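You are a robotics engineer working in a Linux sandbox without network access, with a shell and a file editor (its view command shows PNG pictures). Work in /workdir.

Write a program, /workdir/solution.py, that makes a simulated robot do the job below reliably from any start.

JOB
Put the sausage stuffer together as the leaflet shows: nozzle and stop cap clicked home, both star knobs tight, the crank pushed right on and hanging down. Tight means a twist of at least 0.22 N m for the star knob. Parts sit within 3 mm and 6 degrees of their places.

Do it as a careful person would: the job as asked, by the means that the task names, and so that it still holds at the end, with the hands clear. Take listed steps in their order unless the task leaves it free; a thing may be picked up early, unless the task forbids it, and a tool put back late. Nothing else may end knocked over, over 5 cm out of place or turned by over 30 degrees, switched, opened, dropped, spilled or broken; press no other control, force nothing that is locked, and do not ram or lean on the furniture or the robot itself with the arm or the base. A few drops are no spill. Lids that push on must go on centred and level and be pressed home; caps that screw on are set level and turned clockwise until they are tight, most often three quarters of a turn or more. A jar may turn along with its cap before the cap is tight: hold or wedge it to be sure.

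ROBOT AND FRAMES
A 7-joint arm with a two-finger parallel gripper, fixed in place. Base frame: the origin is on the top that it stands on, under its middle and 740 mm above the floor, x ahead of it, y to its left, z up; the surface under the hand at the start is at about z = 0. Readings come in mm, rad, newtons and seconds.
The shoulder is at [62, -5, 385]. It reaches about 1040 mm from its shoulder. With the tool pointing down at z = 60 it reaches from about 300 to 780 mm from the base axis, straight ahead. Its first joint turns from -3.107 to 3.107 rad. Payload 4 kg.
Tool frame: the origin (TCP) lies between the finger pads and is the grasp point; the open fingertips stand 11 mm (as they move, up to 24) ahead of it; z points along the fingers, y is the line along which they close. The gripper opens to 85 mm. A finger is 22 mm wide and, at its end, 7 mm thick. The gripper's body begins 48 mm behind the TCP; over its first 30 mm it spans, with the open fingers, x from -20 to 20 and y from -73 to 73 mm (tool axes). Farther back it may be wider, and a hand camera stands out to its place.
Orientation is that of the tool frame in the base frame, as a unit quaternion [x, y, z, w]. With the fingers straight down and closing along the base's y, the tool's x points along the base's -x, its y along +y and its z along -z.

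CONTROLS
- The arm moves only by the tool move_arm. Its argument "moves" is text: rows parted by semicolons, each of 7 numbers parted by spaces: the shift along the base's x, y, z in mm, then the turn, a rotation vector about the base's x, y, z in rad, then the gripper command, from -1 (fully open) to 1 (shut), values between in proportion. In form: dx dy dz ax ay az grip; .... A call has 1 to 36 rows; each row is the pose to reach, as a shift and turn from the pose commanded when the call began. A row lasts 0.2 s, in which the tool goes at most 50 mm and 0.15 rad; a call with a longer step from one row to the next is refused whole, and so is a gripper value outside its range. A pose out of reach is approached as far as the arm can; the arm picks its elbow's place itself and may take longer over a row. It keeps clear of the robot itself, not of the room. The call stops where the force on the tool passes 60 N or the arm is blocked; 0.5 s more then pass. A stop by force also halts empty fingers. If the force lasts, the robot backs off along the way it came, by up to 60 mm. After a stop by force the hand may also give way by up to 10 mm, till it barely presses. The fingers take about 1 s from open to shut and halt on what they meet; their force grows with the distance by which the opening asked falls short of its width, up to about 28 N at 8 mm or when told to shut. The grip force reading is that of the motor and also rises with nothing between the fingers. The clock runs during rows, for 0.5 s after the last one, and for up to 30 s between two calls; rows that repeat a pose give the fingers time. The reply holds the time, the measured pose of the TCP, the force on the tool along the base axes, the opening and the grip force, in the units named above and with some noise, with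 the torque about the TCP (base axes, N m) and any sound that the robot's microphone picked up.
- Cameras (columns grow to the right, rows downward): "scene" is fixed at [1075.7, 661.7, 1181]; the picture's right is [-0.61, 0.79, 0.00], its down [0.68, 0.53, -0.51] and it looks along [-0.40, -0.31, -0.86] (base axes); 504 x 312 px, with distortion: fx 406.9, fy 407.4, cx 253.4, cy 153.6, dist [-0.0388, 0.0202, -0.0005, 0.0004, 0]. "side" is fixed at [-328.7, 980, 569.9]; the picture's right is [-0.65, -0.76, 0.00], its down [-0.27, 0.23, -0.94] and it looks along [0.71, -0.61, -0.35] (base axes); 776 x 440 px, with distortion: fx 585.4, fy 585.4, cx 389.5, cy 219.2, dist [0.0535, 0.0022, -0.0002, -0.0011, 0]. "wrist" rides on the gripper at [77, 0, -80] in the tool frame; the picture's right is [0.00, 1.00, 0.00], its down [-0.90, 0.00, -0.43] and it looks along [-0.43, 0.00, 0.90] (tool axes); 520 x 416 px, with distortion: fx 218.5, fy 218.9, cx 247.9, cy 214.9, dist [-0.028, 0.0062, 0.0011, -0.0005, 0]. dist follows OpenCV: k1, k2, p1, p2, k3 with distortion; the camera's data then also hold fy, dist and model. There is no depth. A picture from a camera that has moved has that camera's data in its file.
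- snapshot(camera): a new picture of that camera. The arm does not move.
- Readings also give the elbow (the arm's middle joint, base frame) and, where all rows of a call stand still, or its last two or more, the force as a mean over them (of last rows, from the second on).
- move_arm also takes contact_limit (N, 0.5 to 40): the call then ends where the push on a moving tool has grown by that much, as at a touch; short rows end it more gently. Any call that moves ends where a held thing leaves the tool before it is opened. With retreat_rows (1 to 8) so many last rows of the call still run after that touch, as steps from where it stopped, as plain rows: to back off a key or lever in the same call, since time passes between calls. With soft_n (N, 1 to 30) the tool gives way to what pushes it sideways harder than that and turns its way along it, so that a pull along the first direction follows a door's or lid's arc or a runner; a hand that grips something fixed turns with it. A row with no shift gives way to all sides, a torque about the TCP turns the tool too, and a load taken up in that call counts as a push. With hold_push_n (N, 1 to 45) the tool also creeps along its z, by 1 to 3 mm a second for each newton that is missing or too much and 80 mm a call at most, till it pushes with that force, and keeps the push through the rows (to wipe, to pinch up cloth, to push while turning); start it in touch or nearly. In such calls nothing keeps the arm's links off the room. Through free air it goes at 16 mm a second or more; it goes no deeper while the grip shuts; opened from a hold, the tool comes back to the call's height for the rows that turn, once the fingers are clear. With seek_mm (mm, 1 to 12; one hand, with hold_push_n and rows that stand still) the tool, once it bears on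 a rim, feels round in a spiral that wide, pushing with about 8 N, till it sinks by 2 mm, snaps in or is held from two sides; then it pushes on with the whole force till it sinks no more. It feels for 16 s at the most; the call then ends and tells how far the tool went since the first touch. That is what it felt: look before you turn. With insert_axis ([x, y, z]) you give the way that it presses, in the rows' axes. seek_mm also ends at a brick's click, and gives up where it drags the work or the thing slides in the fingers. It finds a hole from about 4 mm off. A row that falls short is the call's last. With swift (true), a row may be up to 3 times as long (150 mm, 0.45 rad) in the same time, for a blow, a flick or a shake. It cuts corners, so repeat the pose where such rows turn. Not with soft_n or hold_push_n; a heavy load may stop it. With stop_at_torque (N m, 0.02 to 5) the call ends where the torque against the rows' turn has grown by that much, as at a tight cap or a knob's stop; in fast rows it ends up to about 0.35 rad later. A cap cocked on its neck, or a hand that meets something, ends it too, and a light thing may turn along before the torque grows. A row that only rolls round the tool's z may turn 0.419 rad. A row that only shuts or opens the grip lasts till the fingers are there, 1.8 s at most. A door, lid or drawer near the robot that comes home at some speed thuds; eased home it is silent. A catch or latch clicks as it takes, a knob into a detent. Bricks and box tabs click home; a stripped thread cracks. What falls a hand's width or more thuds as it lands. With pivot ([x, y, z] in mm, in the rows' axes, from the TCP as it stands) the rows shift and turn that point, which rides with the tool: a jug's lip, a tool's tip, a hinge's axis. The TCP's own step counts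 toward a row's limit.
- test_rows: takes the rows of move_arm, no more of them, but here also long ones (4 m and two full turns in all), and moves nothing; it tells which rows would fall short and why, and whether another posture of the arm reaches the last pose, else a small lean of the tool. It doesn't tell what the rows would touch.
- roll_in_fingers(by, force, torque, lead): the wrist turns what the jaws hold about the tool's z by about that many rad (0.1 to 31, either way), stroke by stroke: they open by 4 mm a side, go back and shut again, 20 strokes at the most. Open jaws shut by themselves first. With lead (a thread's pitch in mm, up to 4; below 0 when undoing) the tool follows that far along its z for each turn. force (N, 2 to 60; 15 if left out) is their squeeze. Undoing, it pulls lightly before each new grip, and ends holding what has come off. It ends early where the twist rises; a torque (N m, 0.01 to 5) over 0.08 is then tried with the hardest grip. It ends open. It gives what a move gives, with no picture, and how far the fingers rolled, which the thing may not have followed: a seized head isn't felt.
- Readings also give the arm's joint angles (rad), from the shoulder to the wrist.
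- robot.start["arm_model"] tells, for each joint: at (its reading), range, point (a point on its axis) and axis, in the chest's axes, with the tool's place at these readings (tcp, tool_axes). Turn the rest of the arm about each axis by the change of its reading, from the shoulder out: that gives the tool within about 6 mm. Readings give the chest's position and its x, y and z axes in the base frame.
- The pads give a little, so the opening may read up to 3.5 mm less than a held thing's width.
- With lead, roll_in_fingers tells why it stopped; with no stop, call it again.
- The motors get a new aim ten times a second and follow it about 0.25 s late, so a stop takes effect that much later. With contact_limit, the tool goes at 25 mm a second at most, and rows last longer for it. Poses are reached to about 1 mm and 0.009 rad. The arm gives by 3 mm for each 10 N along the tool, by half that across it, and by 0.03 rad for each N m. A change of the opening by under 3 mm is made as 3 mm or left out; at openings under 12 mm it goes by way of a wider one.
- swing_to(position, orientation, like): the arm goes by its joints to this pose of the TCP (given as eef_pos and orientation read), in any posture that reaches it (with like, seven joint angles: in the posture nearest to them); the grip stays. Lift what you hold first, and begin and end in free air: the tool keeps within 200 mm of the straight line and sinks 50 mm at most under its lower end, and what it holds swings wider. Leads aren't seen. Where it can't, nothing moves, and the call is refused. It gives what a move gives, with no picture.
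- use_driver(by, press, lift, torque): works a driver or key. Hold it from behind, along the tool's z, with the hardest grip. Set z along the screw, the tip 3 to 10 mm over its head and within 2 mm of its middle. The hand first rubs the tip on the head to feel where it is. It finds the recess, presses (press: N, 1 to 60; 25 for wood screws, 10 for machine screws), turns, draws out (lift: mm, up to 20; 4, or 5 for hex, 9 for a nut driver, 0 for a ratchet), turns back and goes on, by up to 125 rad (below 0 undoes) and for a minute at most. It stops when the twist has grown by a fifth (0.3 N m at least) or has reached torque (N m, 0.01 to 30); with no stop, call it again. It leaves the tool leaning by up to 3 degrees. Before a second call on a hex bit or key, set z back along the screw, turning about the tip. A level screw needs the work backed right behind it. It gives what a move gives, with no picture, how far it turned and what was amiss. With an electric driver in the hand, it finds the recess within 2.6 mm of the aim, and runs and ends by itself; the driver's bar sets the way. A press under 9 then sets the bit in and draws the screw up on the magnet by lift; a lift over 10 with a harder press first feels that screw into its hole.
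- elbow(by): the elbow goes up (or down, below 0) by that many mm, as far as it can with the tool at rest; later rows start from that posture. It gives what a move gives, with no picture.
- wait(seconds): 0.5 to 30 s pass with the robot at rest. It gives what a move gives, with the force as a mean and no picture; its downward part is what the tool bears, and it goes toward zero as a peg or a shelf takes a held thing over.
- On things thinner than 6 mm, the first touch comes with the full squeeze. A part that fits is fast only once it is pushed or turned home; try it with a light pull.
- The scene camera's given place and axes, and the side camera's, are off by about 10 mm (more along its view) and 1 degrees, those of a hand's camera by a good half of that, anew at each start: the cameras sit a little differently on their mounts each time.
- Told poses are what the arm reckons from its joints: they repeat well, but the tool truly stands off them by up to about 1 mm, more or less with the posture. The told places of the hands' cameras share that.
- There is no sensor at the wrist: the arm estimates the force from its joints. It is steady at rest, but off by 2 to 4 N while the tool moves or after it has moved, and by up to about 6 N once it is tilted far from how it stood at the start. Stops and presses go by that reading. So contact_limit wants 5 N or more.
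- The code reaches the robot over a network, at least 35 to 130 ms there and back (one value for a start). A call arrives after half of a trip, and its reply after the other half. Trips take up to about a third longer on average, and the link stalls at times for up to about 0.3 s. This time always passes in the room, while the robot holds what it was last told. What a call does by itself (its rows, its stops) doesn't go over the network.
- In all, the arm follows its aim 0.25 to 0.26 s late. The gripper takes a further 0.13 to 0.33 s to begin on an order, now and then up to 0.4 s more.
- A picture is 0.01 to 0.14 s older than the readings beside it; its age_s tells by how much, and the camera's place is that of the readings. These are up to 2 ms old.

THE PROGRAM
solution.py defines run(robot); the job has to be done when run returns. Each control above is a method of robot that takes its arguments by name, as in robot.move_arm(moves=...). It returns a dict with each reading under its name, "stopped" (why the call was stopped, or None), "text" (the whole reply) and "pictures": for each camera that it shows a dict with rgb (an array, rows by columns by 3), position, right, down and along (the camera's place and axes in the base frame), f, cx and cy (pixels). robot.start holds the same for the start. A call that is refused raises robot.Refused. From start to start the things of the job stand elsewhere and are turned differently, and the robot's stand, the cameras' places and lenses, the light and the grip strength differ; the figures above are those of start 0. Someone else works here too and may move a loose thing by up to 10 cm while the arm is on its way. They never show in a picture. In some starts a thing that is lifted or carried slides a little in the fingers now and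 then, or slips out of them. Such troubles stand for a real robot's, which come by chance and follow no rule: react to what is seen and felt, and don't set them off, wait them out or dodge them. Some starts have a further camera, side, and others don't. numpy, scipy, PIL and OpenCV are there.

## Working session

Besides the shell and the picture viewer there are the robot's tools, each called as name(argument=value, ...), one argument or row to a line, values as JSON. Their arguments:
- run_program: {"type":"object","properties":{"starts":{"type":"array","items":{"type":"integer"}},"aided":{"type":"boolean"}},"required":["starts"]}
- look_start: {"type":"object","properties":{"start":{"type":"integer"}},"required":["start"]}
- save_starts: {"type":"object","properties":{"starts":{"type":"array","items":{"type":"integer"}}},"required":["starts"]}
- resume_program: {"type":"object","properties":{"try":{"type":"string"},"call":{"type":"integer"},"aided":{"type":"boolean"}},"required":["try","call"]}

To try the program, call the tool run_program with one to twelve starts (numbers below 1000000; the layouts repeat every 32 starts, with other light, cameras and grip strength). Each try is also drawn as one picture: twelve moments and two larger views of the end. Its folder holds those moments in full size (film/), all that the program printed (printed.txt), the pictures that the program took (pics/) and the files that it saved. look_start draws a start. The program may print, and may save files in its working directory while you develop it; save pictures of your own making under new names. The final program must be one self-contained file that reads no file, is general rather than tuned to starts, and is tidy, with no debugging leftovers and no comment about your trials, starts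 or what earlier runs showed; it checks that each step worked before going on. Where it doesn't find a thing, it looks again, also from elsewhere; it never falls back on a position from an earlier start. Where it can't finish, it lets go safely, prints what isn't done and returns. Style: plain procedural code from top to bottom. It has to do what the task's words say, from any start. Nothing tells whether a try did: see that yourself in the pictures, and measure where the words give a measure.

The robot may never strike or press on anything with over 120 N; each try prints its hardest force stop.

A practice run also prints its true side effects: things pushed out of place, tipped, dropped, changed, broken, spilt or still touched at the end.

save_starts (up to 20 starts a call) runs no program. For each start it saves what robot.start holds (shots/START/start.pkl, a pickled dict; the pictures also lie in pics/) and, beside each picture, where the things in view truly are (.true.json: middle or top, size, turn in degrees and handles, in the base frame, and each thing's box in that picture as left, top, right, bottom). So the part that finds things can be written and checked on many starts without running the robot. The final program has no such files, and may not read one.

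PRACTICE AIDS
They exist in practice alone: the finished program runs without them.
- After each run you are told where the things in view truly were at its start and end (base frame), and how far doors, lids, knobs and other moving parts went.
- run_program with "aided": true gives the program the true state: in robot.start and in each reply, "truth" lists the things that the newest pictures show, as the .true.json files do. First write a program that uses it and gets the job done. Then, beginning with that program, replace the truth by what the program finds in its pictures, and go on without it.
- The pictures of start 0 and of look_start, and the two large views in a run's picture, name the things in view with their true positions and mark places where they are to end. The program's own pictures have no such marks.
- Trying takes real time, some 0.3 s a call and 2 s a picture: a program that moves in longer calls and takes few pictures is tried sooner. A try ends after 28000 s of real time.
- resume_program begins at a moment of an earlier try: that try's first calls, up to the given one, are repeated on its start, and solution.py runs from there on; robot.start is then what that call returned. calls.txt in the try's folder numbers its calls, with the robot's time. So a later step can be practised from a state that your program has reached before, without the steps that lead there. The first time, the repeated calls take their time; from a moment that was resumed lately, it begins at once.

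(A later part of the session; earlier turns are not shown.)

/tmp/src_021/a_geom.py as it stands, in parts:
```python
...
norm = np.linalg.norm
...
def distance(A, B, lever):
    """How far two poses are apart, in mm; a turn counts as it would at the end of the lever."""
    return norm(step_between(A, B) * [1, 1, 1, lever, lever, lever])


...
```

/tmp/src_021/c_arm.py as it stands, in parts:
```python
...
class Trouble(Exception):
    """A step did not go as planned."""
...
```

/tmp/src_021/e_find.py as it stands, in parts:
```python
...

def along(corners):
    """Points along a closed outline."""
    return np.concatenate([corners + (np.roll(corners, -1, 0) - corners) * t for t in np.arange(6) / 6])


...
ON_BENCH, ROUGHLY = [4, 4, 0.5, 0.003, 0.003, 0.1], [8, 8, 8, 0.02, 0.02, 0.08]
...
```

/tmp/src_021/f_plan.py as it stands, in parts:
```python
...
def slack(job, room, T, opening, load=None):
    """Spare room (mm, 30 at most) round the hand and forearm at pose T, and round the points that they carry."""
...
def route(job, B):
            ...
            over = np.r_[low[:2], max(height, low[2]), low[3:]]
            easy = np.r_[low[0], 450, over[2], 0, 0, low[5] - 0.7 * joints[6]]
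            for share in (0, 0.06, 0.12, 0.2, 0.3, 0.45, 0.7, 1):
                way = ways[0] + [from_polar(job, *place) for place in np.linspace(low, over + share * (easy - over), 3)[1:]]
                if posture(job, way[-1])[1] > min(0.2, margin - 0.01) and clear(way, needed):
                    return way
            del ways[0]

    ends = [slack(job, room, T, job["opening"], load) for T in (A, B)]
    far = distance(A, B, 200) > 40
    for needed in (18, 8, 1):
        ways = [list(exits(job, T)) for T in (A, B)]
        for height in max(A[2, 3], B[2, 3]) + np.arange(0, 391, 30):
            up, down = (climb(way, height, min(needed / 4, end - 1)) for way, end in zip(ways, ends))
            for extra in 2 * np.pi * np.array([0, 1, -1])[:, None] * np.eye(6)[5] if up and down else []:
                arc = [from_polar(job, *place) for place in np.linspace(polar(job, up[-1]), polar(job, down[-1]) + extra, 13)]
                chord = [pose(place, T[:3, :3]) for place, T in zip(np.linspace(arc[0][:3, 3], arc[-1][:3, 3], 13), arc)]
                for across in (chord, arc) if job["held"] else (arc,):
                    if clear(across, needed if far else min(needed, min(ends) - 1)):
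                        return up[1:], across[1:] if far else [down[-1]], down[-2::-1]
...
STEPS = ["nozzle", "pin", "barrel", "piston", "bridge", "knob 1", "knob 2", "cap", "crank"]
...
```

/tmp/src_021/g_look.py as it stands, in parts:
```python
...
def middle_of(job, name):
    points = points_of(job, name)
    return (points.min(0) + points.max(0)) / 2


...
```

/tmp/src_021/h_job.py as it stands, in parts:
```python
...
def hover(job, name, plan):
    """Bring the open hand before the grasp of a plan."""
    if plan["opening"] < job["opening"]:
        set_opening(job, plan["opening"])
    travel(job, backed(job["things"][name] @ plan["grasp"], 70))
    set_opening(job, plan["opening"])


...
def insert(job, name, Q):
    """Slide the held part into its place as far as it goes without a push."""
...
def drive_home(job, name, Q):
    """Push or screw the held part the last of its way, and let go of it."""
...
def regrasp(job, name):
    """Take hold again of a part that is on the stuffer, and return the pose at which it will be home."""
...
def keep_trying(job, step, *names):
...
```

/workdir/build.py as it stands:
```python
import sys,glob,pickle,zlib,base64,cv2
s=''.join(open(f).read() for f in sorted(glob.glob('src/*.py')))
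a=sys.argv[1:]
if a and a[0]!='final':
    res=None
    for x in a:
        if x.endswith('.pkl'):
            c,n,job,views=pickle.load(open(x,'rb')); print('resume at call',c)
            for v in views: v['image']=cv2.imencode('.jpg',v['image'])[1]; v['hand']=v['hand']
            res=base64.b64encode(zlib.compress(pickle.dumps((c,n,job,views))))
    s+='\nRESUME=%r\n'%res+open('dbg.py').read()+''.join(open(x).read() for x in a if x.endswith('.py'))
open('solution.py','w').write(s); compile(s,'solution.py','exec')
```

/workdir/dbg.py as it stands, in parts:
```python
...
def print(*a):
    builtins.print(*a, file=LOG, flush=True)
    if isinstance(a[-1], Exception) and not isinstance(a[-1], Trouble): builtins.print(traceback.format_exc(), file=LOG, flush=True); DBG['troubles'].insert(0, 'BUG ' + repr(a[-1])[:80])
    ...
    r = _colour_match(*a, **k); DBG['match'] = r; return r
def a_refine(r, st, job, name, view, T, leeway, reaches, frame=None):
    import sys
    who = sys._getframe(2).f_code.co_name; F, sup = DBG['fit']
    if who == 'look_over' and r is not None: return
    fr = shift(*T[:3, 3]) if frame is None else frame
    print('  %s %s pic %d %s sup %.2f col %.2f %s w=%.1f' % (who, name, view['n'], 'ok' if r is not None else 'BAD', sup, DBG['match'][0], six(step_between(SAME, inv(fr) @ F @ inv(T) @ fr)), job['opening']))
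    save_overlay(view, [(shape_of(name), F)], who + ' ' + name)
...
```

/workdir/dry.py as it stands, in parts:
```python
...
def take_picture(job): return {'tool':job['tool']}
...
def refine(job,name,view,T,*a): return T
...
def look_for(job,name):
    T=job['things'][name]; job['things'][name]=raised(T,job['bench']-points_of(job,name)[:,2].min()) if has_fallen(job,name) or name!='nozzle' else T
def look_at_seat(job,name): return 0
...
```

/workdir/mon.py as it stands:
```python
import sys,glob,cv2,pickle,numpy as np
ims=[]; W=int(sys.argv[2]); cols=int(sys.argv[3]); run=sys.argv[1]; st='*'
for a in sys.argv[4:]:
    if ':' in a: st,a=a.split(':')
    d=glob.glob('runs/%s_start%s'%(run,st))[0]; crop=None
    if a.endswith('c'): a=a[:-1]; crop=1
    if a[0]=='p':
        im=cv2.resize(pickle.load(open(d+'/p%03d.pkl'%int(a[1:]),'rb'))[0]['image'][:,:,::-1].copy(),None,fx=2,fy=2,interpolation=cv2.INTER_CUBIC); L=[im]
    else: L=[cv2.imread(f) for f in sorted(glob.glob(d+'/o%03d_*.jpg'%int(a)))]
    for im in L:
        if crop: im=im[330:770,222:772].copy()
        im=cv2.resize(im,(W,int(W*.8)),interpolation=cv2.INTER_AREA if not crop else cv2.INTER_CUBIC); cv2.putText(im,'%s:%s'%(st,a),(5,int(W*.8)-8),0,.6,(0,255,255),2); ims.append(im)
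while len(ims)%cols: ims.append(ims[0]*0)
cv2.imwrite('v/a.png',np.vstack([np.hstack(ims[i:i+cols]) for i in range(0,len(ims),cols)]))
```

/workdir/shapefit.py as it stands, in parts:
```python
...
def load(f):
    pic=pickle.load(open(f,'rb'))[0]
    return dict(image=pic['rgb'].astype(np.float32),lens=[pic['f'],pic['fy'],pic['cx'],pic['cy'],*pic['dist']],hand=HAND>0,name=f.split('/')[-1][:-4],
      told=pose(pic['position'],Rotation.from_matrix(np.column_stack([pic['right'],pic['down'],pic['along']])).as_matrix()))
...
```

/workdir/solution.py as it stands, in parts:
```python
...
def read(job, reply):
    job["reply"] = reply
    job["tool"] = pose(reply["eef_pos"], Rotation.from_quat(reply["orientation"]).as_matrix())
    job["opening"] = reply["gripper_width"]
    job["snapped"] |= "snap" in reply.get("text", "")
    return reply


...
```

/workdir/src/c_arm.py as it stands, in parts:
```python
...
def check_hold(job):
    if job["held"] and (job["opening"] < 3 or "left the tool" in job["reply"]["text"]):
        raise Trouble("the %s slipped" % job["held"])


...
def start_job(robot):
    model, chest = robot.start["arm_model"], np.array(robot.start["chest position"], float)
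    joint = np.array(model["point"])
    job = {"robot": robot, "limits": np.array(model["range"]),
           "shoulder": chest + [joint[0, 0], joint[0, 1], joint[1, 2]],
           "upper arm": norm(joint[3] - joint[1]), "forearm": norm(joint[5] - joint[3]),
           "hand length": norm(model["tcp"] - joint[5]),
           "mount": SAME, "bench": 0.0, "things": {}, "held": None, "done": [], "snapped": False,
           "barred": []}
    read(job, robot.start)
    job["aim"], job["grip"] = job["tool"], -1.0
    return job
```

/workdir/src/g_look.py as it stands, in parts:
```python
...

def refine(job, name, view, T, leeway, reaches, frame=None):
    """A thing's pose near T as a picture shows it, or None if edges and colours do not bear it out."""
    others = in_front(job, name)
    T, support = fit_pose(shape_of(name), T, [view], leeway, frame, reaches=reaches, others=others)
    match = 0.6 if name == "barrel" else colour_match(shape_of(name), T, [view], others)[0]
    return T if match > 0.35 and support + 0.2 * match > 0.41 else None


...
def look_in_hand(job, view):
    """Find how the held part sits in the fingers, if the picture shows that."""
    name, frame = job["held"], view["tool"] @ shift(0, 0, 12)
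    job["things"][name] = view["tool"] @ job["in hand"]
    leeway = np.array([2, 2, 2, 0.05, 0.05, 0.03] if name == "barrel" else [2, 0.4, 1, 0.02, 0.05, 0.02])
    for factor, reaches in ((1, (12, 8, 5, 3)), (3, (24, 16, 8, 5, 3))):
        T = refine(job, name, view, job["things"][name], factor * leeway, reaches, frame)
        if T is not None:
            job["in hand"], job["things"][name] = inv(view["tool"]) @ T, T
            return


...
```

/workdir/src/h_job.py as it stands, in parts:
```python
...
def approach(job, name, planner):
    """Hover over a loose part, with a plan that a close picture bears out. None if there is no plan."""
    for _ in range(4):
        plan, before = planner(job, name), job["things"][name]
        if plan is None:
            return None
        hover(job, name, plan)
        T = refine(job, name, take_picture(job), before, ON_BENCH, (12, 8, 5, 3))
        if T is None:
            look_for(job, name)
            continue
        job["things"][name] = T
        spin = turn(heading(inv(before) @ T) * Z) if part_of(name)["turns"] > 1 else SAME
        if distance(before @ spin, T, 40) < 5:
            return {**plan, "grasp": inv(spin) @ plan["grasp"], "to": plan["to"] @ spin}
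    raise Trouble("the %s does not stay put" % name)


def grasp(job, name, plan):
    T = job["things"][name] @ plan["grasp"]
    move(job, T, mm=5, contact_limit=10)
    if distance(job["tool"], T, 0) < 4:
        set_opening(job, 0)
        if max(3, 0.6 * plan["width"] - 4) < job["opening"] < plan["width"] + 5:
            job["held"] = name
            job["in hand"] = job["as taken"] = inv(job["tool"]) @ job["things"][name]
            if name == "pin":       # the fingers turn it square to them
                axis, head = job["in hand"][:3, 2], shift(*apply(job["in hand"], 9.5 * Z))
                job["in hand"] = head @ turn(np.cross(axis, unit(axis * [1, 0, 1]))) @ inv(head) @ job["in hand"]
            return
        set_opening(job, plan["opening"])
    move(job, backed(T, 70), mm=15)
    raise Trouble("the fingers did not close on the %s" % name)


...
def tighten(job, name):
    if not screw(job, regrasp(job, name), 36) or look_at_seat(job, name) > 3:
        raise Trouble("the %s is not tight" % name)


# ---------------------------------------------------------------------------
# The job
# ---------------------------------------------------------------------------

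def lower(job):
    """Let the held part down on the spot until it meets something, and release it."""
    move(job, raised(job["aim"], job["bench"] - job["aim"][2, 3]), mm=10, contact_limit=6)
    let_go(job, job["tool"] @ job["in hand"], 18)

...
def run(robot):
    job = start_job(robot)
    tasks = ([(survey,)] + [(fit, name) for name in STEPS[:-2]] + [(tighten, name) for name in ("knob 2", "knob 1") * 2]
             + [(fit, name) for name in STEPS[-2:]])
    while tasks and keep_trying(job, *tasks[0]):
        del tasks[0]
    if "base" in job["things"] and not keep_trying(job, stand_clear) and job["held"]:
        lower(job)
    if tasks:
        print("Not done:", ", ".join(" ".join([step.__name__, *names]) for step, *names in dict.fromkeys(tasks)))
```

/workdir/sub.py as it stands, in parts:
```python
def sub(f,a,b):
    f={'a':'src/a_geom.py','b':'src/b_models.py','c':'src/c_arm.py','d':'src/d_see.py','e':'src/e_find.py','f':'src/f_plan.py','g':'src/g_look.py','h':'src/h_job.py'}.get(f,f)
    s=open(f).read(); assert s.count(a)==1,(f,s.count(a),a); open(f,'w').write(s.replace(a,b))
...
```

```bash
cd /workdir && grep -n "== piston" runs/021_start98/log.txt | head -1; grep -v "stops so far" runs/021_start98/log.txt | awk '/== piston/{p=1} /== bridge/{p=0} p' | cut -c1-170 | head -110
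```

```text
43:== piston (call 180, 528 s real)
== piston (call 180, 528 s real)
 plan piston cost 0.1 lean 0>0 width 14 opening 36 to tip 0
  approach piston pic 25 ok sup 0.56 col 0.83 [-0.7 0.6 0.4 | 0.1 -0.1 0.9] w=35.2
  look_in_hand piston pic 26 ok sup 0.50 col 0.81 [0.4 0.2 -1.1 | 0.0 -0.1 -0.0] w=14.0
   #201 move_arm {} t=325 F=[-0.3  0.  -0.2] M=[-0.19, -0.03, 0.06] w=0.0 stopped in row 8: the held thing left the tool; the commanded pose is now the measured one
Trouble: the piston slipped
  sightings piston pic 29 ['0.49 [  85. -164.   39.] tip 0', '0.11 [ 54. -67.  33.] tip 100']
  sightings piston pic 32 ['0.50 [  85. -164.   39.] tip 0', '0.10 [ 30. -43.  32.] tip 103', '0.08 [108. -31.  32.] tip 100']
== piston (call 241, 632 s real)
 plan piston cost 0.1 lean 0>0 width 14 opening 36 to tip 0
  approach piston pic 34 ok sup 0.55 col 0.82 [-0.4 0.1 0.4 | -0.1 -0.0 1.1] w=36.0
  look_in_hand piston pic 35 ok sup 0.51 col 0.80 [0.4 0.1 -1.6 | -0.0 -0.1 0.1] w=14.0
   #262 move_arm {} t=409 F=[ 0.7 -0.2  1.6] M=[-0.03, 0.07, 0.06] w=0.0 stopped in row 7: the held thing left the tool; the commanded pose is now the measured one
Trouble: the piston slipped
  sightings piston pic 38 ['0.38 [  -7. -132.   39.] tip 105', '0.20 [   6. -133.   39.] tip 12', '0.15 [  -2. -142.   38.] tip 7']
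  sightings piston pic 41 ['0.41 [  -7. -133.   40.] tip 105', '0.16 [   2. -143.   40.] tip 5', '0.13 [  6. -95.  32.] tip 100']
== piston (call 302, 741 s real)
 plan piston None 
 plan piston cost 2.2 lean 36>17 width 14 opening 36 to tip 102
  approach piston pic 43 ok sup 0.41 col 0.38 [1.0 -0.2 0.6 | -0.0 -0.1 -0.2] w=36.0
  look_in_hand piston pic 44 BAD sup 0.29 col 0.00 [0.4 -0.0 -0.2 | -0.0 -4.1 0.4] w=13.7
  look_in_hand piston pic 44 BAD sup 0.30 col 0.00 [-1.4 -0.2 -1.7 | -0.4 -4.5 0.5] w=13.7
  look_in_hand piston pic 45 BAD sup 0.24 col 0.21 [-0.1 -0.3 0.6 | 0.2 -1.3 0.1] w=13.7
  look_in_hand piston pic 45 BAD sup 0.35 col 0.21 [-14.3 -2.7 4.9 | -0.2 -9.1 1.0] w=13.7
   #335 move_arm {'contact_limit': 6} t=523 F=[ 1.4 -1.   1. ] M=[0.22, 0.16, 0.07] w=13.7 stopped in row 5: TOUCH
  sightings piston pic 48 ['0.37 [-250.   29.   34.] tip 103', '0.18 [-15. 197.  31.] tip 103', '0.17 [-67.  21.  35.] tip 3']
  sightings piston pic 51 ['0.36 [-250.   29.   34.] tip 103', '0.10 [-258.   48.   38.] tip 8', '0.08 [-278.   29.   40.] tip 2']
 plan piston None 
 plan piston cost 2.8 lean 62>48 width 14 opening 36 to tip 0
  approach piston pic 53 ok sup 0.38 col 0.72 [0.9 -1.1 0.6 | -0.0 -0.0 0.3] w=36.0
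  look_in_hand piston pic 54 ok sup 0.39 col 0.77 [-0.3 0.8 -1.5 | -1.2 -0.1 -0.3] w=14.0
   #406 swing_to {} t=649 F=[ 0.9 -2.9  2.3] M=[0.15, -0.27, -0.26] w=0.0 heard: thud / stopped: the held thing left the tool; the commanded pose is now the measured one
Trouble: the piston slipped
  sightings piston pic 57 ['0.31 [-294.  227.   34.] tip 102', '0.21 [-353.  235.   37.] tip 84', '0.18 [-68. 222.  42.] tip 6']
  sightings piston pic 60 ['0.36 [-293.  227.   35.] tip 103', '0.09 [-334.  239.   40.] tip 10', '0.08 [-341.  220.   38.] tip 6']
== piston (call 453, 1056 s real)
 plan piston None 
 plan piston cost 1.7 lean 35>34 width 14 opening 36 to tip 102
  approach piston pic 62 BAD sup 0.31 col 0.50 [-1.1 -0.2 0.6 | -0.0 -0.0 2.5] w=36.0
  sightings piston pic 65 ['0.37 [-293.  227.   35.] tip 102', '0.16 [ 38. 226.  29.] tip 99', '0.11 [-31. 228.  40.] tip 5']
  sightings piston pic 68 ['0.36 [-293.  227.   35.] tip 102', '0.09 [-143.  250.   41.] tip 7', '0.09 [-340.  246.   43.] tip 4']
 plan piston cost 1.7 lean 35>35 width 14 opening 36 to tip 102
  approach piston pic 69 BAD sup 0.30 col 0.50 [-1.2 0.4 0.9 | -0.0 -0.0 2.3] w=36.0
  sightings piston pic 72 ['0.37 [-293.  227.   35.] tip 102', '0.16 [ 40. 226.  27.] tip 101', '0.13 [-27. 230.  37.] tip 1']
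  sightings piston pic 75 ['0.35 [-293.  226.   35.] tip 103', '0.10 [-144.  247.   37.] tip 8', '0.09 [-140.  236.   42.] tip 7']
 plan piston cost 1.7 lean 35>35 width 14 opening 36 to tip 102
  approach piston pic 76 BAD sup 0.30 col 0.50 [-1.7 0.6 0.5 | -0.0 -0.0 2.4] w=36.0
  sightings piston pic 79 ['0.37 [-293.  227.   34.] tip 102', '0.16 [ 44. 230.  32.] tip 104', '0.13 [-26. 230.  37.] tip 1']
  sightings piston pic 82 ['0.35 [-293.  227.   35.] tip 103', '0.09 [-140.  236.   43.] tip 8', '0.08 [-336.  240.   42.] tip 6']
 plan piston cost 1.7 lean 35>34 width 14 opening 36 to tip 102
  approach piston pic 83 BAD sup 0.30 col 0.50 [-0.4 1.0 0.4 | -0.0 -0.0 1.3] w=36.0
  sightings piston pic 86 ['0.37 [-293.  227.   35.] tip 102', '0.16 [ 44. 229.  31.] tip 104', '0.12 [-29. 230.  38.] tip 1']
  sightings piston pic 89 ['0.35 [-293.  227.   35.] tip 102', '0.09 [-139.  236.   43.] tip 6', '0.09 [-340.  247.   43.] tip 5']
Trouble: the piston does not stay put
== piston (call 648, 1384 s real)
 plan piston None 
 plan piston cost 1.7 lean 35>35 width 14 opening 36 to tip 102
  approach piston pic 91 ok sup 0.32 col 0.52 [-1.1 -0.3 0.5 | -0.0 -0.0 2.5] w=36.0
  look_in_hand piston pic 92 BAD sup 0.26 col 0.52 [-1.3 -0.2 -0.5 | -0.0 -0.6 -0.4] w=14.0
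  look_in_hand piston pic 92 ok sup 0.34 col 0.54 [12.3 -1.8 10.0 | 2.6 -27.9 0.9] w=14.0
  look_in_hand piston pic 93 BAD sup 0.29 col 0.48 [0.2 0.5 -0.6 | -0.9 0.2 0.6] w=14.0
  look_in_hand piston pic 93 ok sup 0.35 col 0.45 [-1.3 1.4 -3.6 | -2.9 9.7 -1.6] w=14.0
   #679 move_arm {'contact_limit': 6} t=1051 F=[ 0.7 -0.5 -1.4] M=[-0.16, 0.12, 0.09] w=14.0 stopped in row 3: TOUCH
  sightings piston pic 96 ['0.39 [-83. 139.  35.] tip 102', '0.16 [218. 211.  33.] tip 3', '0.12 [103. 217.  38.] tip 9']
  sightings piston pic 99 ['0.41 [-83. 139.  35.] tip 102', '0.11 [-141.  242.   41.] tip 5', '0.10 [-162.  245.   33.] tip 3']
 plan piston None 
 plan piston cost 4.0 lean 45>57 width 14 opening 36 to tip 0
  approach piston pic 101 ok sup 0.32 col 0.72 [-3.8 -1.6 -0.2 | 0.0 -0.0 2.2] w=35.2
  look_in_hand piston pic 102 BAD sup 0.32 col 0.41 [-1.4 -0.6 -0.6 | 0.7 1.1 0.1] w=13.7
  look_in_hand piston pic 102 BAD sup 0.32 col 0.38 [0.9 -0.6 6.8 | 1.4 -4.4 -0.3] w=13.7
  look_in_hand piston pic 103 ok sup 0.44 col 0.65 [0.5 -0.4 -2.4 | 0.6 0.7 0.1] w=13.7
  sightings piston pic 106 ['0.50 [401.   2.  39.] tip 0', '0.18 [104.  42.  35.] tip 104', '0.15 [107.  60.  36.] tip 104']
  sightings piston pic 109 ['0.50 [401.   2.  40.] tip 0']
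 plan piston cost 1.2 lean 36>36 width 14 opening 36 to tip 0
  approach piston pic 111 ok sup 0.67 col 0.87 [-0.5 -0.0 0.2 | -0.1 -0.3 -0.6] w=36.0
  look_in_hand piston pic 112 ok sup 0.66 col 0.82 [-0.1 -0.3 -1.3 | -0.0 -0.1 0.0] w=14.0
   #818 move_arm {} t=1276 F=[0.  1.  0.1] M=[-0.08, -0.01, -0.3] w=0.0 stopped in row 5: the held thing left the tool; the commanded pose is now the measured one
Trouble: the piston slipped
  sightings piston pic 115 ['0.50 [401.   3.  39.] tip 0', '0.15 [105.  31.  36.] tip 103', '0.14 [210. 219.  36.] tip 100']
  sightings piston pic 118 ['0.50 [401.   3.  40.] tip 0']
== piston (call 858, 1805 s real)
 plan piston cost 1.1 lean 36>36 width 14 opening 36 to tip 0
  approach piston pic 120 ok sup 0.68 col 0.87 [-0.5 -0.2 0.2 | -0.1 -0.3 -0.6] w=36.0
  look_in_hand piston pic 121 ok sup 0.67 col 0.83 [1.3 -0.1 -1.2 | -0.1 -0.2 -0.1] w=13.7
  look_in_hand piston pic 122 ok sup 0.50 col 0.86 [0.0 -0.0 -0.1 | 0.1 -0.1 -0.0] w=13.7
  stuffer pic 122 sup 0.57 [0.1 0.7 0. ]
    -> part at [-0.5 0.6 8.7 | 0.1 0.0 0.1]
   #892 move_arm {'hold_push_n': 8} t=1386 F=[-0.5  2.7  5.8] M=[-0.37, 0.21, 0.05] w=13.7 
    -> part at [-0.6 0.9 1.6 | -0.0 0.0 0.0]
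   #893 move_arm {'hold_push_n': 2} t=1389 F=[0.2 2.3 0. ] M=[-0.35, 0.26, -0.09] w=13.7 
    -> part at [-0.4 1.0 1.7 | 0.1 0.0 0.1]
  stuffer pic 123 sup 0.58 [-0.   1.3  0. ]
  look_at_seat piston pic 123 ok sup 0.57 col 0.90 [0.9 0.3 -6.6 | 0.0 -0.2 0.0] w=25.2
  SEAT piston gap -5.0 
```

```bash
cd /workdir && python3 mon.py 021 520 3 98:43 98:44 98:62 98:92 98:123 98:p150 2>&1 | tail -1; ls runs/021_start98/p1*.pkl | tail -1; python3 - <<'E'
import pickle,glob
for f in sorted(glob.glob('/workdir/runs/021_start98/p*.pkl')):
    v,job,truth=pickle.load(open(f,'rb'))
    for t in truth or []:
        if 'nozzle' in t['name'] and 'rest' not in t['name']:
            s=str({k:t[k] for k in t if k not in('name','box','size','handles')})
            if s[:70]!=globals().get('last'): print(f[-7:-4],s[:200])
            last=s[:70]
E
```

```text
runs/021_start98/p158.pkl
001 {'centre': [758.0, -293.0, 26.0], 'yaw': 99.0, 'tilt': 90, 'foot_top_z': [5.0, 47.0]}
011 {'centre': [758.0, -292.0, 38.0], 'yaw': 98.0, 'tilt': 90, 'foot_top_z': [16.0, 59.0]}
012 {'centre': [520.0, -278.0, 27.0], 'yaw': -7.0, 'tilt': 89, 'foot_top_z': [4.0, 49.0]}
013 {'centre': [520.0, -237.0, 27.0], 'yaw': 0.0, 'tilt': 90, 'foot_top_z': [6.0, 48.0]}
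036 {'centre': [519.0, -238.0, 25.0], 'yaw': 12.0, 'tilt': 93, 'foot_top_z': [1.0, 49.0]}
044 {'centre': [519.0, -238.0, 25.0], 'yaw': 10.0, 'tilt': 92, 'foot_top_z': [2.0, 49.0]}
```

View /workdir/v/a.png

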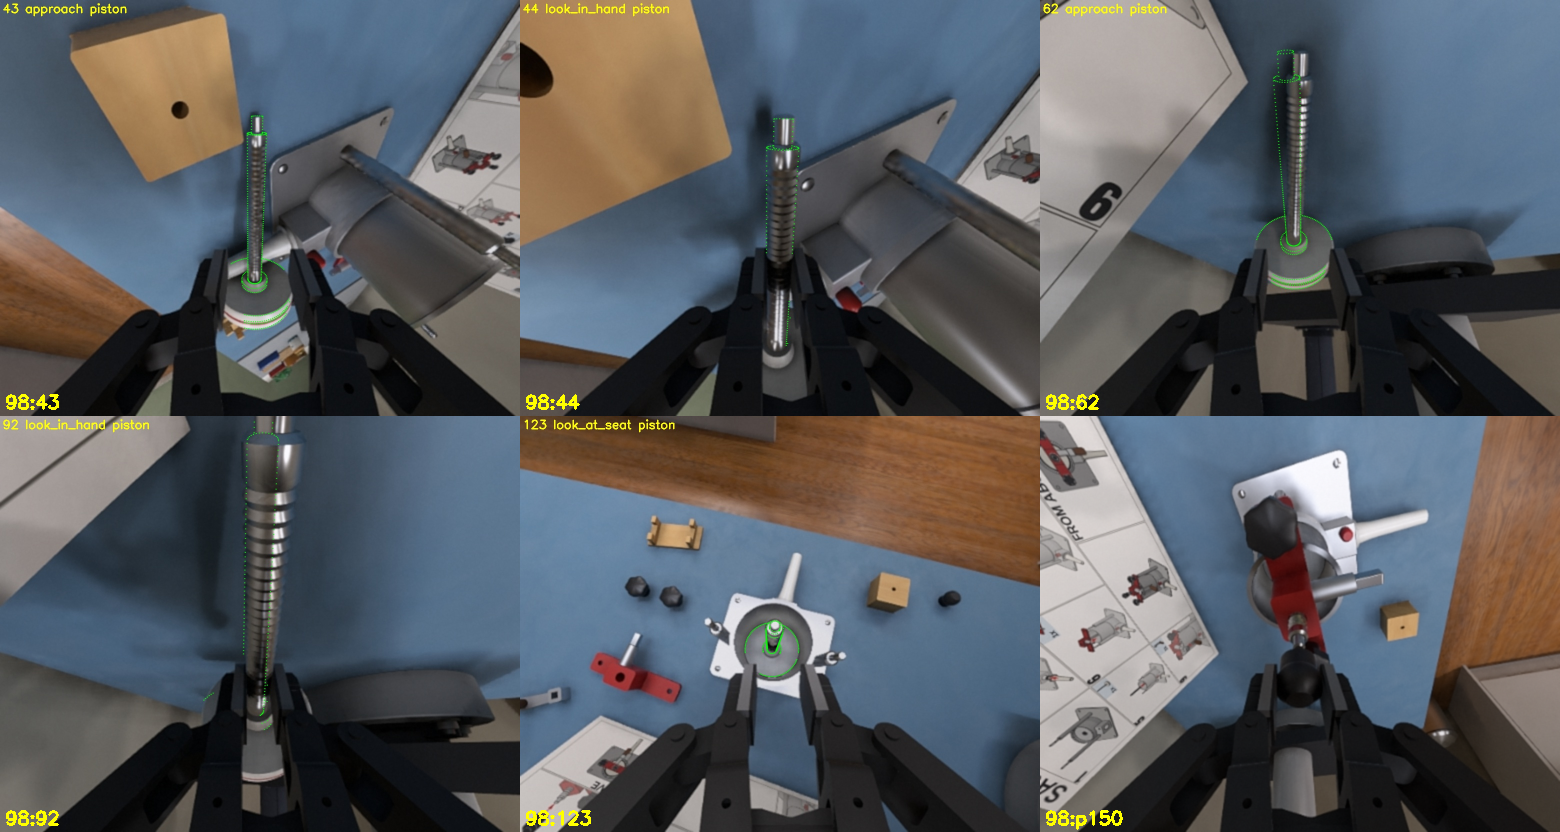

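```bash
cd /workdir && cat sub.py && cat dry.py && cat > /tmp/e1.py <<'E'
import sys; sys.path.insert(0,'/workdir')
from sub import *
sub('f','''    ends = [slack(job, room, T, job["opening"], load) for T in (A, B)]
    far = distance(A, B, 200) > 40
    for needed in (18, 8, 1):
''','''    ends = [slack(job, room, T, job["opening"], load) for T in (A, B)]
    far = distance(A, B, 200) > 40
    for needed in (18, 8, 1) if slack(job, room, B, job["opening"]) > -2.5 else ():
''')
sub('h','''            if name == "pin":       # the fingers turn it square to them''','''            if name == "pin" and job["opening"] < 17:       # the fingers have turned it square to them''')
sub('g','''def refine(job, name, view, T, leeway, reaches, frame=None):''','''def refine(job, name, view, T, leeway, reaches, frame=None, least=0):''')
sub('g','''support + 0.2 * match > 0.41 else None''','''support > max(least, 0.41 - 0.2 * match) else None''')
sub('g','''    for factor, reaches in ((1, (12, 8, 5, 3)), (3, (24, 16, 8, 5, 3))):
        T = refine(job, name, view, job["things"][name], factor * leeway, reaches, frame)''','''    for factor, reaches, least in ((1, (12, 8, 5, 3), 0), (3, (24, 16, 8, 5, 3), 0.38)):
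        T = refine(job, name, view, job["things"][name], factor * leeway, reaches, frame, least)''')
sub('h','''    for _ in range(4):
        plan, before = planner(job, name), job["things"][name]
        if plan is None:
            return None
        hover(job, name, plan)
        T = refine(job, name, take_picture(job), before, ON_BENCH, (12, 8, 5, 3))
        if T is None:
            look_for(job, name)
            continue
''','''    found_again = False
    for _ in range(4):
        plan, before, middle = planner(job, name), job["things"][name], middle_of(job, name)
        if plan is None:
            return None
        hover(job, name, plan)
        T = refine(job, name, take_picture(job), before, ON_BENCH, (12, 8, 5, 3))
        if T is None and found_again:
            return plan
        if T is None:
            look_for(job, name)
            found_again = norm(middle_of(job, name) - middle) < 4
            continue
''')
sub('h','''        raise Trouble("the %s is not tight" % name)
''','''        raise Trouble("the %s is not tight" % name)


def make_sure(job, name):
    """Press a clicked part home once more if something fell that may have knocked it loose."""
    if job["fell"]:
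        job["snapped"] = True
        drive_home(job, name, regrasp(job, name))
        if look_at_seat(job, name) > 3:
            raise Trouble("the %s is not home" % name)
''')
sub('h','''             + [(fit, name) for name in STEPS[-2:]])''','''             + [(fit, name) for name in STEPS[-2:]] + [(make_sure, "nozzle")])''')
sub('c','''        raise Trouble("the %s slipped" % job["held"])''','''        job["fell"] |= "nozzle" in job["done"]
        raise Trouble("the %s slipped" % job["held"])''')
sub('c','''"done": [], "snapped": False,
           "barred": []}''','''"done": [],
           "snapped": False, "fell": False, "barred": []}''')
E
python3 /tmp/e1.py && sed -i 's/def a_refine(r, st, job, name, view, T, leeway, reaches, frame=None):/def a_refine(r, st, job, name, view, T, leeway, reaches, frame=None, least=0):/' dbg.py
```

```text
def sub(f,a,b):
    f={'a':'src/a_geom.py','b':'src/b_models.py','c':'src/c_arm.py','d':'src/d_see.py','e':'src/e_find.py','f':'src/f_plan.py','g':'src/g_look.py','h':'src/h_job.py'}.get(f,f)
    s=open(f).read(); assert s.count(a)==1,(f,s.count(a),a); open(f,'w').write(s.replace(a,b))
def swap(f,start,end,new):
    f={'a':'src/a_geom.py','b':'src/b_models.py','c':'src/c_arm.py','d':'src/d_see.py','e':'src/e_find.py','f':'src/f_plan.py','g':'src/g_look.py','h':'src/h_job.py'}.get(f,f)
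    s=open(f).read(); a=s.index(start); b=s.index(end,a) if end else len(s); open(f,'w').write(s[:a]+new+s[b:])
# dry run of the planning logic on made-up layouts: python3 dry.py seed...
exec(open("off.py").read())
import builtins
if not os.path.exists('worlds.pkl'):
    W={}
    for s in SEEN:
        job,views=world(s); W[s]={k:v for k,v in job.items() if k not in('robot','reply')}
    pickle.dump(W,open('worlds.pkl','wb'))
W=pickle.load(open('worlds.pkl','rb'))
def layout(seed):
    import copy
    if seed<16: return {**copy.deepcopy(W[seed]),'barred':[]}
    r=np.random.default_rng(seed); job=copy.deepcopy(W[r.choice(SEEN)]); B=job['things']['base']; old=job['things']; job['barred']=[]
    pool=[apply(inv(w['things']['base']),middle_of(w,n))[:2] for w in W.values() for n in STEPS]
    job['things']={k:old[k] for k in('base','stand','leaflet','block')}
    for n in ['rest','bridge','barrel','piston','crank','pin','knob 1','knob 2','cap']:
        tree=obstacles(job)['tree']; lies=TIPPED[n.split()[0]][r.integers(len(TIPPED[n.split()[0]]))] if seed>=1000 and n.split()[0] in TIPPED else lying(n); mid=apply(lies,shape_of(n)['skin']); mid=(mid.min(0)+mid.max(0))/2*[1,1,0]
        for k in range(2000):
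            p=pool[r.integers(len(pool))]*[r.choice([-1,1]),1]+r.normal(size=2)*15
            T=B@standing(*p,r.uniform(0,6.28))@shift(*-mid)@lies; rad=norm((T[:3,3]-job['shoulder'])[:2])
            if not (270 if n!='rest' else 330)<rad<(860 if n in('crank','knob 1','knob 2','cap') else 800): continue
            if n=='rest' and in_nozzle_lane(job,apply(T,shape_of(n)['skin'])).any(): continue
            if tree.query(apply(T,shape_of(n)['skin']))[0].min()>(25 if n=='rest' else 12): break
        job['things'][n]=T
        if n=='rest': job['things']['nozzle']=T@inv(old['rest'])@old['nozzle']
    return job
LINE=[]
def colour_at(views,colours,points): return np.ones(points.shape[:-1])
def move(job,*poses,**k): job['aim']=job['tool']=poses[-1]; return True
def settle(job,*a): pass
def raise_elbow(job): pass
def set_opening(job,w): job['opening']=min(w,85)
def take_picture(job): return {'tool':job['tool']}
def look_over(job,name): look_at(job,middle_of(job,name),340,name=name)
def refine(job,name,view,T,*a): return T
def stuffer_offset(*a): return SAME
def look_for(job,name):
    T=job['things'][name]; job['things'][name]=raised(T,job['bench']-points_of(job,name)[:,2].min()) if has_fallen(job,name) or name!='nozzle' else T
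def look_at_seat(job,name): return 0
def grasp(job,name,plan):
    job['aim']=job['tool']=job['things'][name]@plan['grasp']; job['opening']=plan['width']; job['held']=name; job['in hand']=job['as taken']=inv(plan['grasp'])
    LINE.append('%s%.0f'%(name[:3],lean(job['tool'])))
def press(job,Q,*a,**k): job['snapped']=True; return slide(job,Q,0)
def screw(job,Q,by): let_go(job,Q); return True
_sd=set_down
def set_down(job,Q): LINE[-1]='('+LINE[-1]+'>%.0f)'%np.degrees(np.arccos(np.clip(Q[2,2],-1,1))); _sd(job,Q)
def print(*a): LINE.append('!'+repr(a[-1])[:60].replace('Trouble','')+'!')
if __name__=='__main__':
  for seed in map(int,sys.argv[1:]):
    job=layout(seed); job['survey']=[]; job['reply']={'text':''}; job['robot']=type('R',(),{'Refused':KeyboardInterrupt}); LINE.clear(); t0=time.time(); ok='ok'
    job['aim']=job['tool']=viewpoint(job,on_base(job,0,-30),480,(0,0),0)
    try:
        for name in STEPS:
            if not keep_trying(job,fit,name): raise Trouble
    except Trouble: ok='FAIL'; pickle.dump({**job,'robot':None},open('/tmp/dry%d.pkl'%seed,'wb'))
    builtins.print(seed,ok,' '.join(LINE),'%.0fs'%(time.time()-t0),flush=True)
```

```bash
cd /workdir && python3 - <<'E'
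from sub import *
sub('dry.py','''    except Trouble: ok=''','''        job['fell']=True
        if not keep_trying(job,make_sure,'nozzle'): raise Trouble
    except Trouble: ok=''')
E
export OMP_NUM_THREADS=1; (timeout 560 python3 dry.py 0 1 2 3 4 5 6 7 > /tmp/d1.txt 2>&1 &) ; timeout 560 python3 dry.py 8 9 10 11 12 13 14 15 > /tmp/d2.txt 2>&1; sleep 5; cat /tmp/d1.txt /tmp/d2.txt | cut -c1-260
```

```text
0 ok noz15 (pin30>90) pin35 bar7 pis12 bri24 (kno24>0) kno0 (kno12>0) kno0 (cap24>0) cap0 (cra24>0) cra60 noz19 49s
1 ok (pin15>90) noz24 (pin0>90) pin25 bar7 pis12 bri0 kno0 kno0 cap0 (cra12>0) cra60 noz19 44s
2 ok noz24 pin35 bar14 pis0 bri0 kno0 (kno12>0) kno0 cap12 cra45 noz19 20s
3 ok noz0 pin25 bar7 pis12 bri0 (kno12>0) kno0 (kno12>0) kno0 cap12 (cra24>0) cra55 noz19 31s
4 ok noz0 (pin28>90) pin35 bar7 pis12 bri0 kno0 kno0 cap12 (cra36>0) cra50 noz19 28s
8 ok (bar7>0) noz12 (pin0>90) pin35 bar7 pis12 (bri24>0) bri12 kno0 kno0 cap12 (cra48>0) cra60 noz19 42s
9 ok (pin0>90) noz15 pin45 bar7 pis24 bri0 kno0 (kno24>0) kno0 cap12 (cra30>0) cra60 noz19 32s
10 ok (pin0>90) noz24 pin25 bar7 pis24 (bri24>0) bri0 kno0 kno0 cap12 (cra12>0) cra45 noz19 25s
11 ok (cap12>0) noz15 (pis12>0) (pin28>90) pin45 bar7 pis0 (bri36>0) bri24 (kno24>0) kno0 (kno24>0) kno0 cap12 (cra24>0) cra60 noz19 83s
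Traceback (most recent call last):
  File "/workdir/dry.py", line 50, in <module>
    job=layout(seed); job['survey']=[]; job['reply']={'text':''}; job['robot']=type('R',(),{'Refused':KeyboardInterrupt}); LINE.clear(); t0=time.time(); ok='ok'
  File "/workdir/dry.py", line 12, in layout
    if seed<16: return {**copy.deepcopy(W[seed]),'barred':[]}
                                        ~^^^^^^
KeyError: 12
```

```bash
cd /workdir; ls runs/021_start98/state_* && cat > /tmp/x3.py <<'E'

_sj = start_job
def start_job(robot):
    job = _sj(robot); job['fell'] = True
    return job
E
python3 build.py $(ls runs/021_start98/state_crank_*.pkl | head -1) /tmp/x3.py; tail -3 runs/021_start98/calls.txt
```

```text
runs/021_start98/state_barrel_142.pkl
runs/021_start98/state_bridge_898.pkl
runs/021_start98/state_cap_1125.pkl
runs/021_start98/state_crank_1165.pkl
runs/021_start98/state_knob1_1075.pkl
runs/021_start98/state_knob1_1109.pkl
runs/021_start98/state_knob1_939.pkl
runs/021_start98/state_knob2_1058.pkl
runs/021_start98/state_knob2_1092.pkl
runs/021_start98/state_knob2_982.pkl
runs/021_start98/state_nozzle_60.pkl
runs/021_start98/state_pin_104.pkl
runs/021_start98/state_piston_180.pkl
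runs/021_start98/state_piston_241.pkl
runs/021_start98/state_piston_302.pkl
runs/021_start98/state_piston_453.pkl
runs/021_start98/state_piston_648.pkl
runs/021_start98/state_piston_858.pkl
resume at call 1165
1220 2250.2 s move_arm
1221 2251.2 s wait
1222 2251.3 s snapshot
```

resume_program(
  try="021_start98",
  call=1165,
  aided=true,
)

```text
start 98: the program ran to its end; ended at 2296 s after 79 calls; force stops 0; side effects: none; picture: runs/022_start98/film.png
truly, at the start (base frame, mm): locking pin middle [164.0, -205.0, 8.0], turned 16.0 degrees; stuffer barrel middle [323.0, -51.0, 50.0], turned 137.0 degrees; stuffer piston middle [609.0, -282.0, 89.0], turned 124.0 degrees; gearbox bridge middle [731.0, -51.0, 22.0], turned -6.0 degrees; stuffer crank middle [874.0, 50.0, 29.0], turned 118.0 degrees; stuffer nozzle middle [758.0, -293.0, 26.0], turned 99.0 degrees; star knob middle [711.0, -170.0, 15.0], turned -4.0 degrees; star knob middle [776.0, -173.0, 15.0], turned 52.0 degrees; round stop cap middle [236.0, -292.0, 14.0], turned 29.0 degrees; pin block middle [350.0, -270.0, 20.0], turned 0.0 degrees
truly, at the end (base frame, mm): locking pin middle [532.0, -189.0, 41.0], turned 176.0 degrees; stuffer barrel middle [520.0, -121.0, 102.0], turned 77.0 degrees; stuffer piston middle [520.0, -120.0, 141.0], turned 29.0 degrees; gearbox bridge middle [520.0, -148.0, 174.0], turned 0.0 degrees; stuffer crank middle [532.0, -199.0, 147.0], turned 1.0 degrees; stuffer nozzle middle [520.0, -237.0, 27.0], turned 1.0 degrees; star knob middle [586.0, -120.0, 175.0], turned 16.0 degrees; star knob middle [454.0, -120.0, 175.0], turned 12.0 degrees; round stop cap middle [520.0, -120.0, 234.0], turned 74.0 degrees; pin block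 middle [350.0, -270.0, 20.0], turned 0.0 degrees; leaflet middle [566.0, 163.0, 133.0], turned -5.0 degrees
done: ['crank'] troubles 1 ["BUG KeyError('reply')"] sim 2296 s
calls 1244 pictures 159 real 3160 s
```

```bash
cd /workdir; tail -32 runs/022_start98/log.txt | cut -c1-200
```

```text
  File "solution.py", line 359, in raise_elbow
    joints = np.array(job["reply"]["joint angles"])
                      ~~~^^^^^^^^^
KeyError: 'reply'

== crank (call 1166, 2965 s real)
 plan crank cost 3.4 lean 45>45 width 22 opening 31 to tip 90
  approach crank pic 153 ok sup 0.62 col 0.87 [-2.5 -1.5 0.4 | 0.1 -0.0 -0.0] w=31.6
  look_in_hand crank pic 154 ok sup 0.60 col 0.87 [-0.3 -0.4 -0.3 | -0.3 -0.0 0.5] w=22.0
  look_in_hand crank pic 155 ok sup 0.38 col 0.49 [0.7 -0.1 -0.1 | 0.4 -0.2 0.1] w=22.0
  stuffer pic 155 sup 0.39 [-0.1 -0.3  0.6]
   #1204 move_arm {'contact_limit': 8} t=2229 F=[ 0.6 -2.2  0.3] M=[-0.06, -0.17, -0.11] w=22.0 stopped in row 7: TOUCH
    -> part at [0.1 -0.4 21.8 | -0.3 -0.5 0.1]
    -> part at [0.2 -0.4 34.6 | -0.0 -0.0 -0.3]
  look_in_hand crank pic 156 ok sup 0.39 col 0.49 [0.1 0.1 -0.0 | 0.1 -0.3 0.0] w=22.0
  stuffer pic 156 sup 0.40 [-0.2 -0.4  0.7]
    -> part at [0.0 1.0 13.9 | 0.5 0.4 -0.1]
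   #1210 move_arm {'hold_push_n': 22} t=2238 F=[  2.5 -22.6   1.6] M=[-0.27, -0.26, -0.02] w=22.0 
    -> part at [-0.6 1.9 1.0 | -0.8 -0.5 -0.0]
   #1211 move_arm {'hold_push_n': 2} t=2240 F=[-0.3 -2.   3.4] M=[-0.15, -0.21, 0.07] w=22.0 
    -> part at [-0.5 1.9 1.1 | 0.4 0.4 -0.1]
  stuffer pic 157 sup 0.44 [-0.1 -0.3  0.6]
  look_at_seat crank pic 157 ok sup 0.48 col 0.54 [-0.2 0.7 -0.1 | 0.3 0.4 0.3] w=32.8
  SEAT crank gap 0.9 
 plan nozzle cost 0.6 lean 36>36 width 20 opening 42 
   #1229 move_arm {'hold_push_n': 26} t=2273 F=[  2.2 -26.6  -2.1] M=[-0.44, -0.15, 0.15] w=20.8 
    -> part at [-0.2 0.6 -0.6 | -2.4 -0.7 0.5]
   #1230 move_arm {'hold_push_n': 2} t=2276 F=[-1.1 -1.7  1.4] M=[-0.37, -0.02, -0.01] w=20.8 
    -> part at [0.3 1.0 -0.6 | -0.3 -0.1 -0.0]
  stuffer pic 158 sup 0.45 [ 0.3 -0.9  0.2]
  look_at_seat nozzle pic 158 ok sup 0.55 col 0.84 [-0.0 0.2 0.4 | 0.1 -0.3 -0.1] w=31.6
  SEAT nozzle gap 0.4 snapped
```

```bash
cd /workdir; python3 build.py final && python3 - <<'E'
import ast,re,collections
s=open('solution.py').read(); t=ast.parse(s)
names=[n.name for n in t.body if isinstance(n,(ast.FunctionDef,ast.ClassDef))]
for n in t.body:
    if isinstance(n,ast.Assign):
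        for x in n.targets:
            names+=[y.id for y in ast.walk(x) if isinstance(y,ast.Name)]
    if isinstance(n,(ast.Import,ast.ImportFrom)): names+=[a.asname or a.name for a in n.names]
use=collections.Counter(n.id for n in ast.walk(t) if isinstance(n,ast.Name) and isinstance(n.ctx,ast.Load))
print('unused',[n for n in names if not use[n]])
print('dups',[n for n,c in collections.Counter(names).items() if c>1])
for f in t.body:
    if isinstance(f,ast.FunctionDef):
        loads={n.id for n in ast.walk(f) if isinstance(n,ast.Name) and isinstance(n.ctx,ast.Load)}
        st={n.id for n in ast.walk(f) if isinstance(n,ast.Name) and isinstance(n.ctx,ast.Store)}|{a.arg for a in f.args.args}
        un=[x for x in st-loads if x!='_']
        sh=[x for x in st if x in names]
        if un or sh: print(f.name,'unused',un,'shadows',sh)
print(len(s.split('\n')),'lines; longest',sorted(len(l) for l in s.split('\n'))[-12:])
print(collections.Counter(re.findall(r'job\["([^"]+)"\]',s)))
E
```

```text
unused ['run']
dups []
find_edges unused [] shadows ['along']
1679 lines; longest [124, 124, 125, 125, 125, 126, 126, 126, 126, 129, 131, 138]
Counter({'things': 57, 'aim': 25, 'tool': 20, 'held': 20, 'in hand': 16, 'opening': 15, 'robot': 8, 'bench': 8, 'reply': 6, 'shoulder': 6, 'snapped': 5, 'done': 5, 'grip': 4, 'hand length': 4, 'barred': 4, 'fell': 2, 'upper arm': 2, 'limits': 2, 'mount': 2, 'survey': 2, 'as taken': 2, 'forearm': 1})
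```

```bash
cd /workdir && sed -i 's/def along(corners)/def edge_spots(corners)/; s/\balong(rectangle/edge_spots(rectangle/g' src/e_find.py && awk 'length>120{print FILENAME":"FNR": "$0}' src/*.py | cut -c5-
```

```text
b_models.py:15:         ("pale", lathe([(45.8, 5.2), (45.8, 52.2), (50.1, 52.2), (50.1, 61.7), (45.6, 61.7), (43.6, 52), (0, 52)], n=48)),
b_models.py:23:         ("pale", lathe([(0, -26), (9.1, -26), (10.3, -24.4), (10.3, -18), (8.5, -18), (8.5, -8.3), (10.3, -8.3), (10.3, 0),
b_models.py:46:         ("dark", lathe([(0, 6), (4.2, 6), (4.2, 0), (11, 0), (11, 10.4), (13.1, 15.8), (12.5, 22.4), (6.7, 28), (0, 28)]))),
b_models.py:82:           "knob": [tipped("knob", 90), tipped("knob", 66), tipped("knob", 66, turn(np.pi / 6 * Z)), tipped("knob", 180)],
c_arm.py:104:     return joints, min(*(joints - job["limits"][:, 0]), *(job["limits"][:, 1] - joints), q4 - 0.25, 2.4 - abs(q5), q6 - 0.18)
c_arm.py:115:     reply = job["robot"].swing_to(position=job["aim"][:3, 3].tolist(), orientation=orientation.tolist(), like=joints.tolist())
d_see.py:98:     strength = np.where((mid > left) & (mid >= right) & (mid > np.maximum(5, 0.15 * slope.max(1, keepdims=True))), mid, 0)
e_find.py:91:                      ("pale", 5, edge_spots(rectangle(-86, 86, -81, 51))), ("bench", 0, edge_spots(rectangle(-105, 105, -100, 70))),
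e_find.py:99:                        ("red", 7, edge_spots(rectangle(-72, -40, -9, 9))), ("red", 7, edge_spots(rectangle(40, 72, -9, 9))),
e_find.py:114:     "rest": (3, 60, [("wood pale", 5, spots((0, 0))), ("wood brown", 5, spots(*[(x, y) for x in (-19, 19) for y in (-20, 0, 20)])),
e_find.py:155:             T, support = max((fit_pose(shape, T, views, leeway, shift(*apply(T, shape["skin"]).mean(0)), reaches=reaches)
e_find.py:172:         gaps = [apply(view["told"] @ twist(x[:6]) @ T, corners) - apply(base @ twist(x[6:]), corners) for view, T in seen]
f_plan.py:25:     points = np.concatenate([apply(T, shape_of(name)["skin"]) for name, T in job["things"].items() if name not in leave_out])
f_plan.py:36:     return (norm(np.maximum(np.maximum(boxes[:, 0] - P[:, None], P[:, None] - boxes[:, 1]), 0), axis=2) - ALLOWANCE).min(1)
f_plan.py:55:         spare += [room["tree"].query(points, distance_upper_bound=30)[0].min() - 1, points[:, 2].min() - job["bench"] + 1]
f_plan.py:115:                 way = ways[0] + [from_polar(job, *place) for place in np.linspace(low, over + share * (easy - over), 3)[1:]]
f_plan.py:127:                 arc = [from_polar(job, *place) for place in np.linspace(polar(job, up[-1]), polar(job, down[-1]) + extra, 13)]
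f_plan.py:128:                 chord = [pose(place, T[:3, :3]) for place, T in zip(np.linspace(arc[0][:3, 3], arc[-1][:3, 3], 13), arc)]
f_plan.py:169:             "move": [(14.6 + 12 * abs(skew), low_pinch(14.6, -9.3, yaw + skew, tilt, height), 2 * abs(skew) + height / 4)
f_plan.py:182:                "fit": [(44, pinch(44, (2, 0, 32), 12, yaw, tilt), 0) for yaw in (-QUARTER, QUARTER) for tilt in TILTS[:7]],
f_plan.py:194:               "fit": [(22.2, low_pinch(22.2, 0, np.sign(tilt) * QUARTER, tilt), 0) for tilt in (-45, -50, -55, -60, -35, -20, 25, 15, 1)],
f_plan.py:222:                 cost = extra + strain(job, room, [T, backed(T, 35), backed(T, 70), raised(T, 50), raised(T, 120)], width + spare)
f_plan.py:270:     """Places for a part on the bare bench, the best first: near, in easy reach, off the edge and the part that is due."""
f_plan.py:330:     fits = [(extra + best_fitting(job, fixed, name, width, G)[0], width, G) for width, G, extra in grasps_of(name, "fit")]
f_plan.py:361:                 cost = strain(job, room, [T, backed(T, 70), raised(T, 50), raised(T, 120)], pick["width"] + 22) + fall / 4
g_look.py:85:     """Poses within reach of the middle, on the bench and where nothing else stands, at which the pictures show a thing."""
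g_look.py:172:         if shown > 0.7 and norm((T - view["camera"])[:3, 3]) < 550 and refine(job, other, view, T, ON_BENCH, (5, 3)) is None:
g_look.py:191:     built = joined([(shape_of(other), inv(base) @ job["things"][other]) for other in ["base", *job["done"]] if other != name])
g_look.py:201:         view = take_picture(job) if roll is None else look_at(job, middle_of(job, name), 260, (-0.4 * np.sign(roll), 0), roll)
h_job.py:102:     others = sorted(set(loose_parts(job)) - {name}, key=lambda other: norm(middle_of(job, other) - middle_of(job, name)))
```

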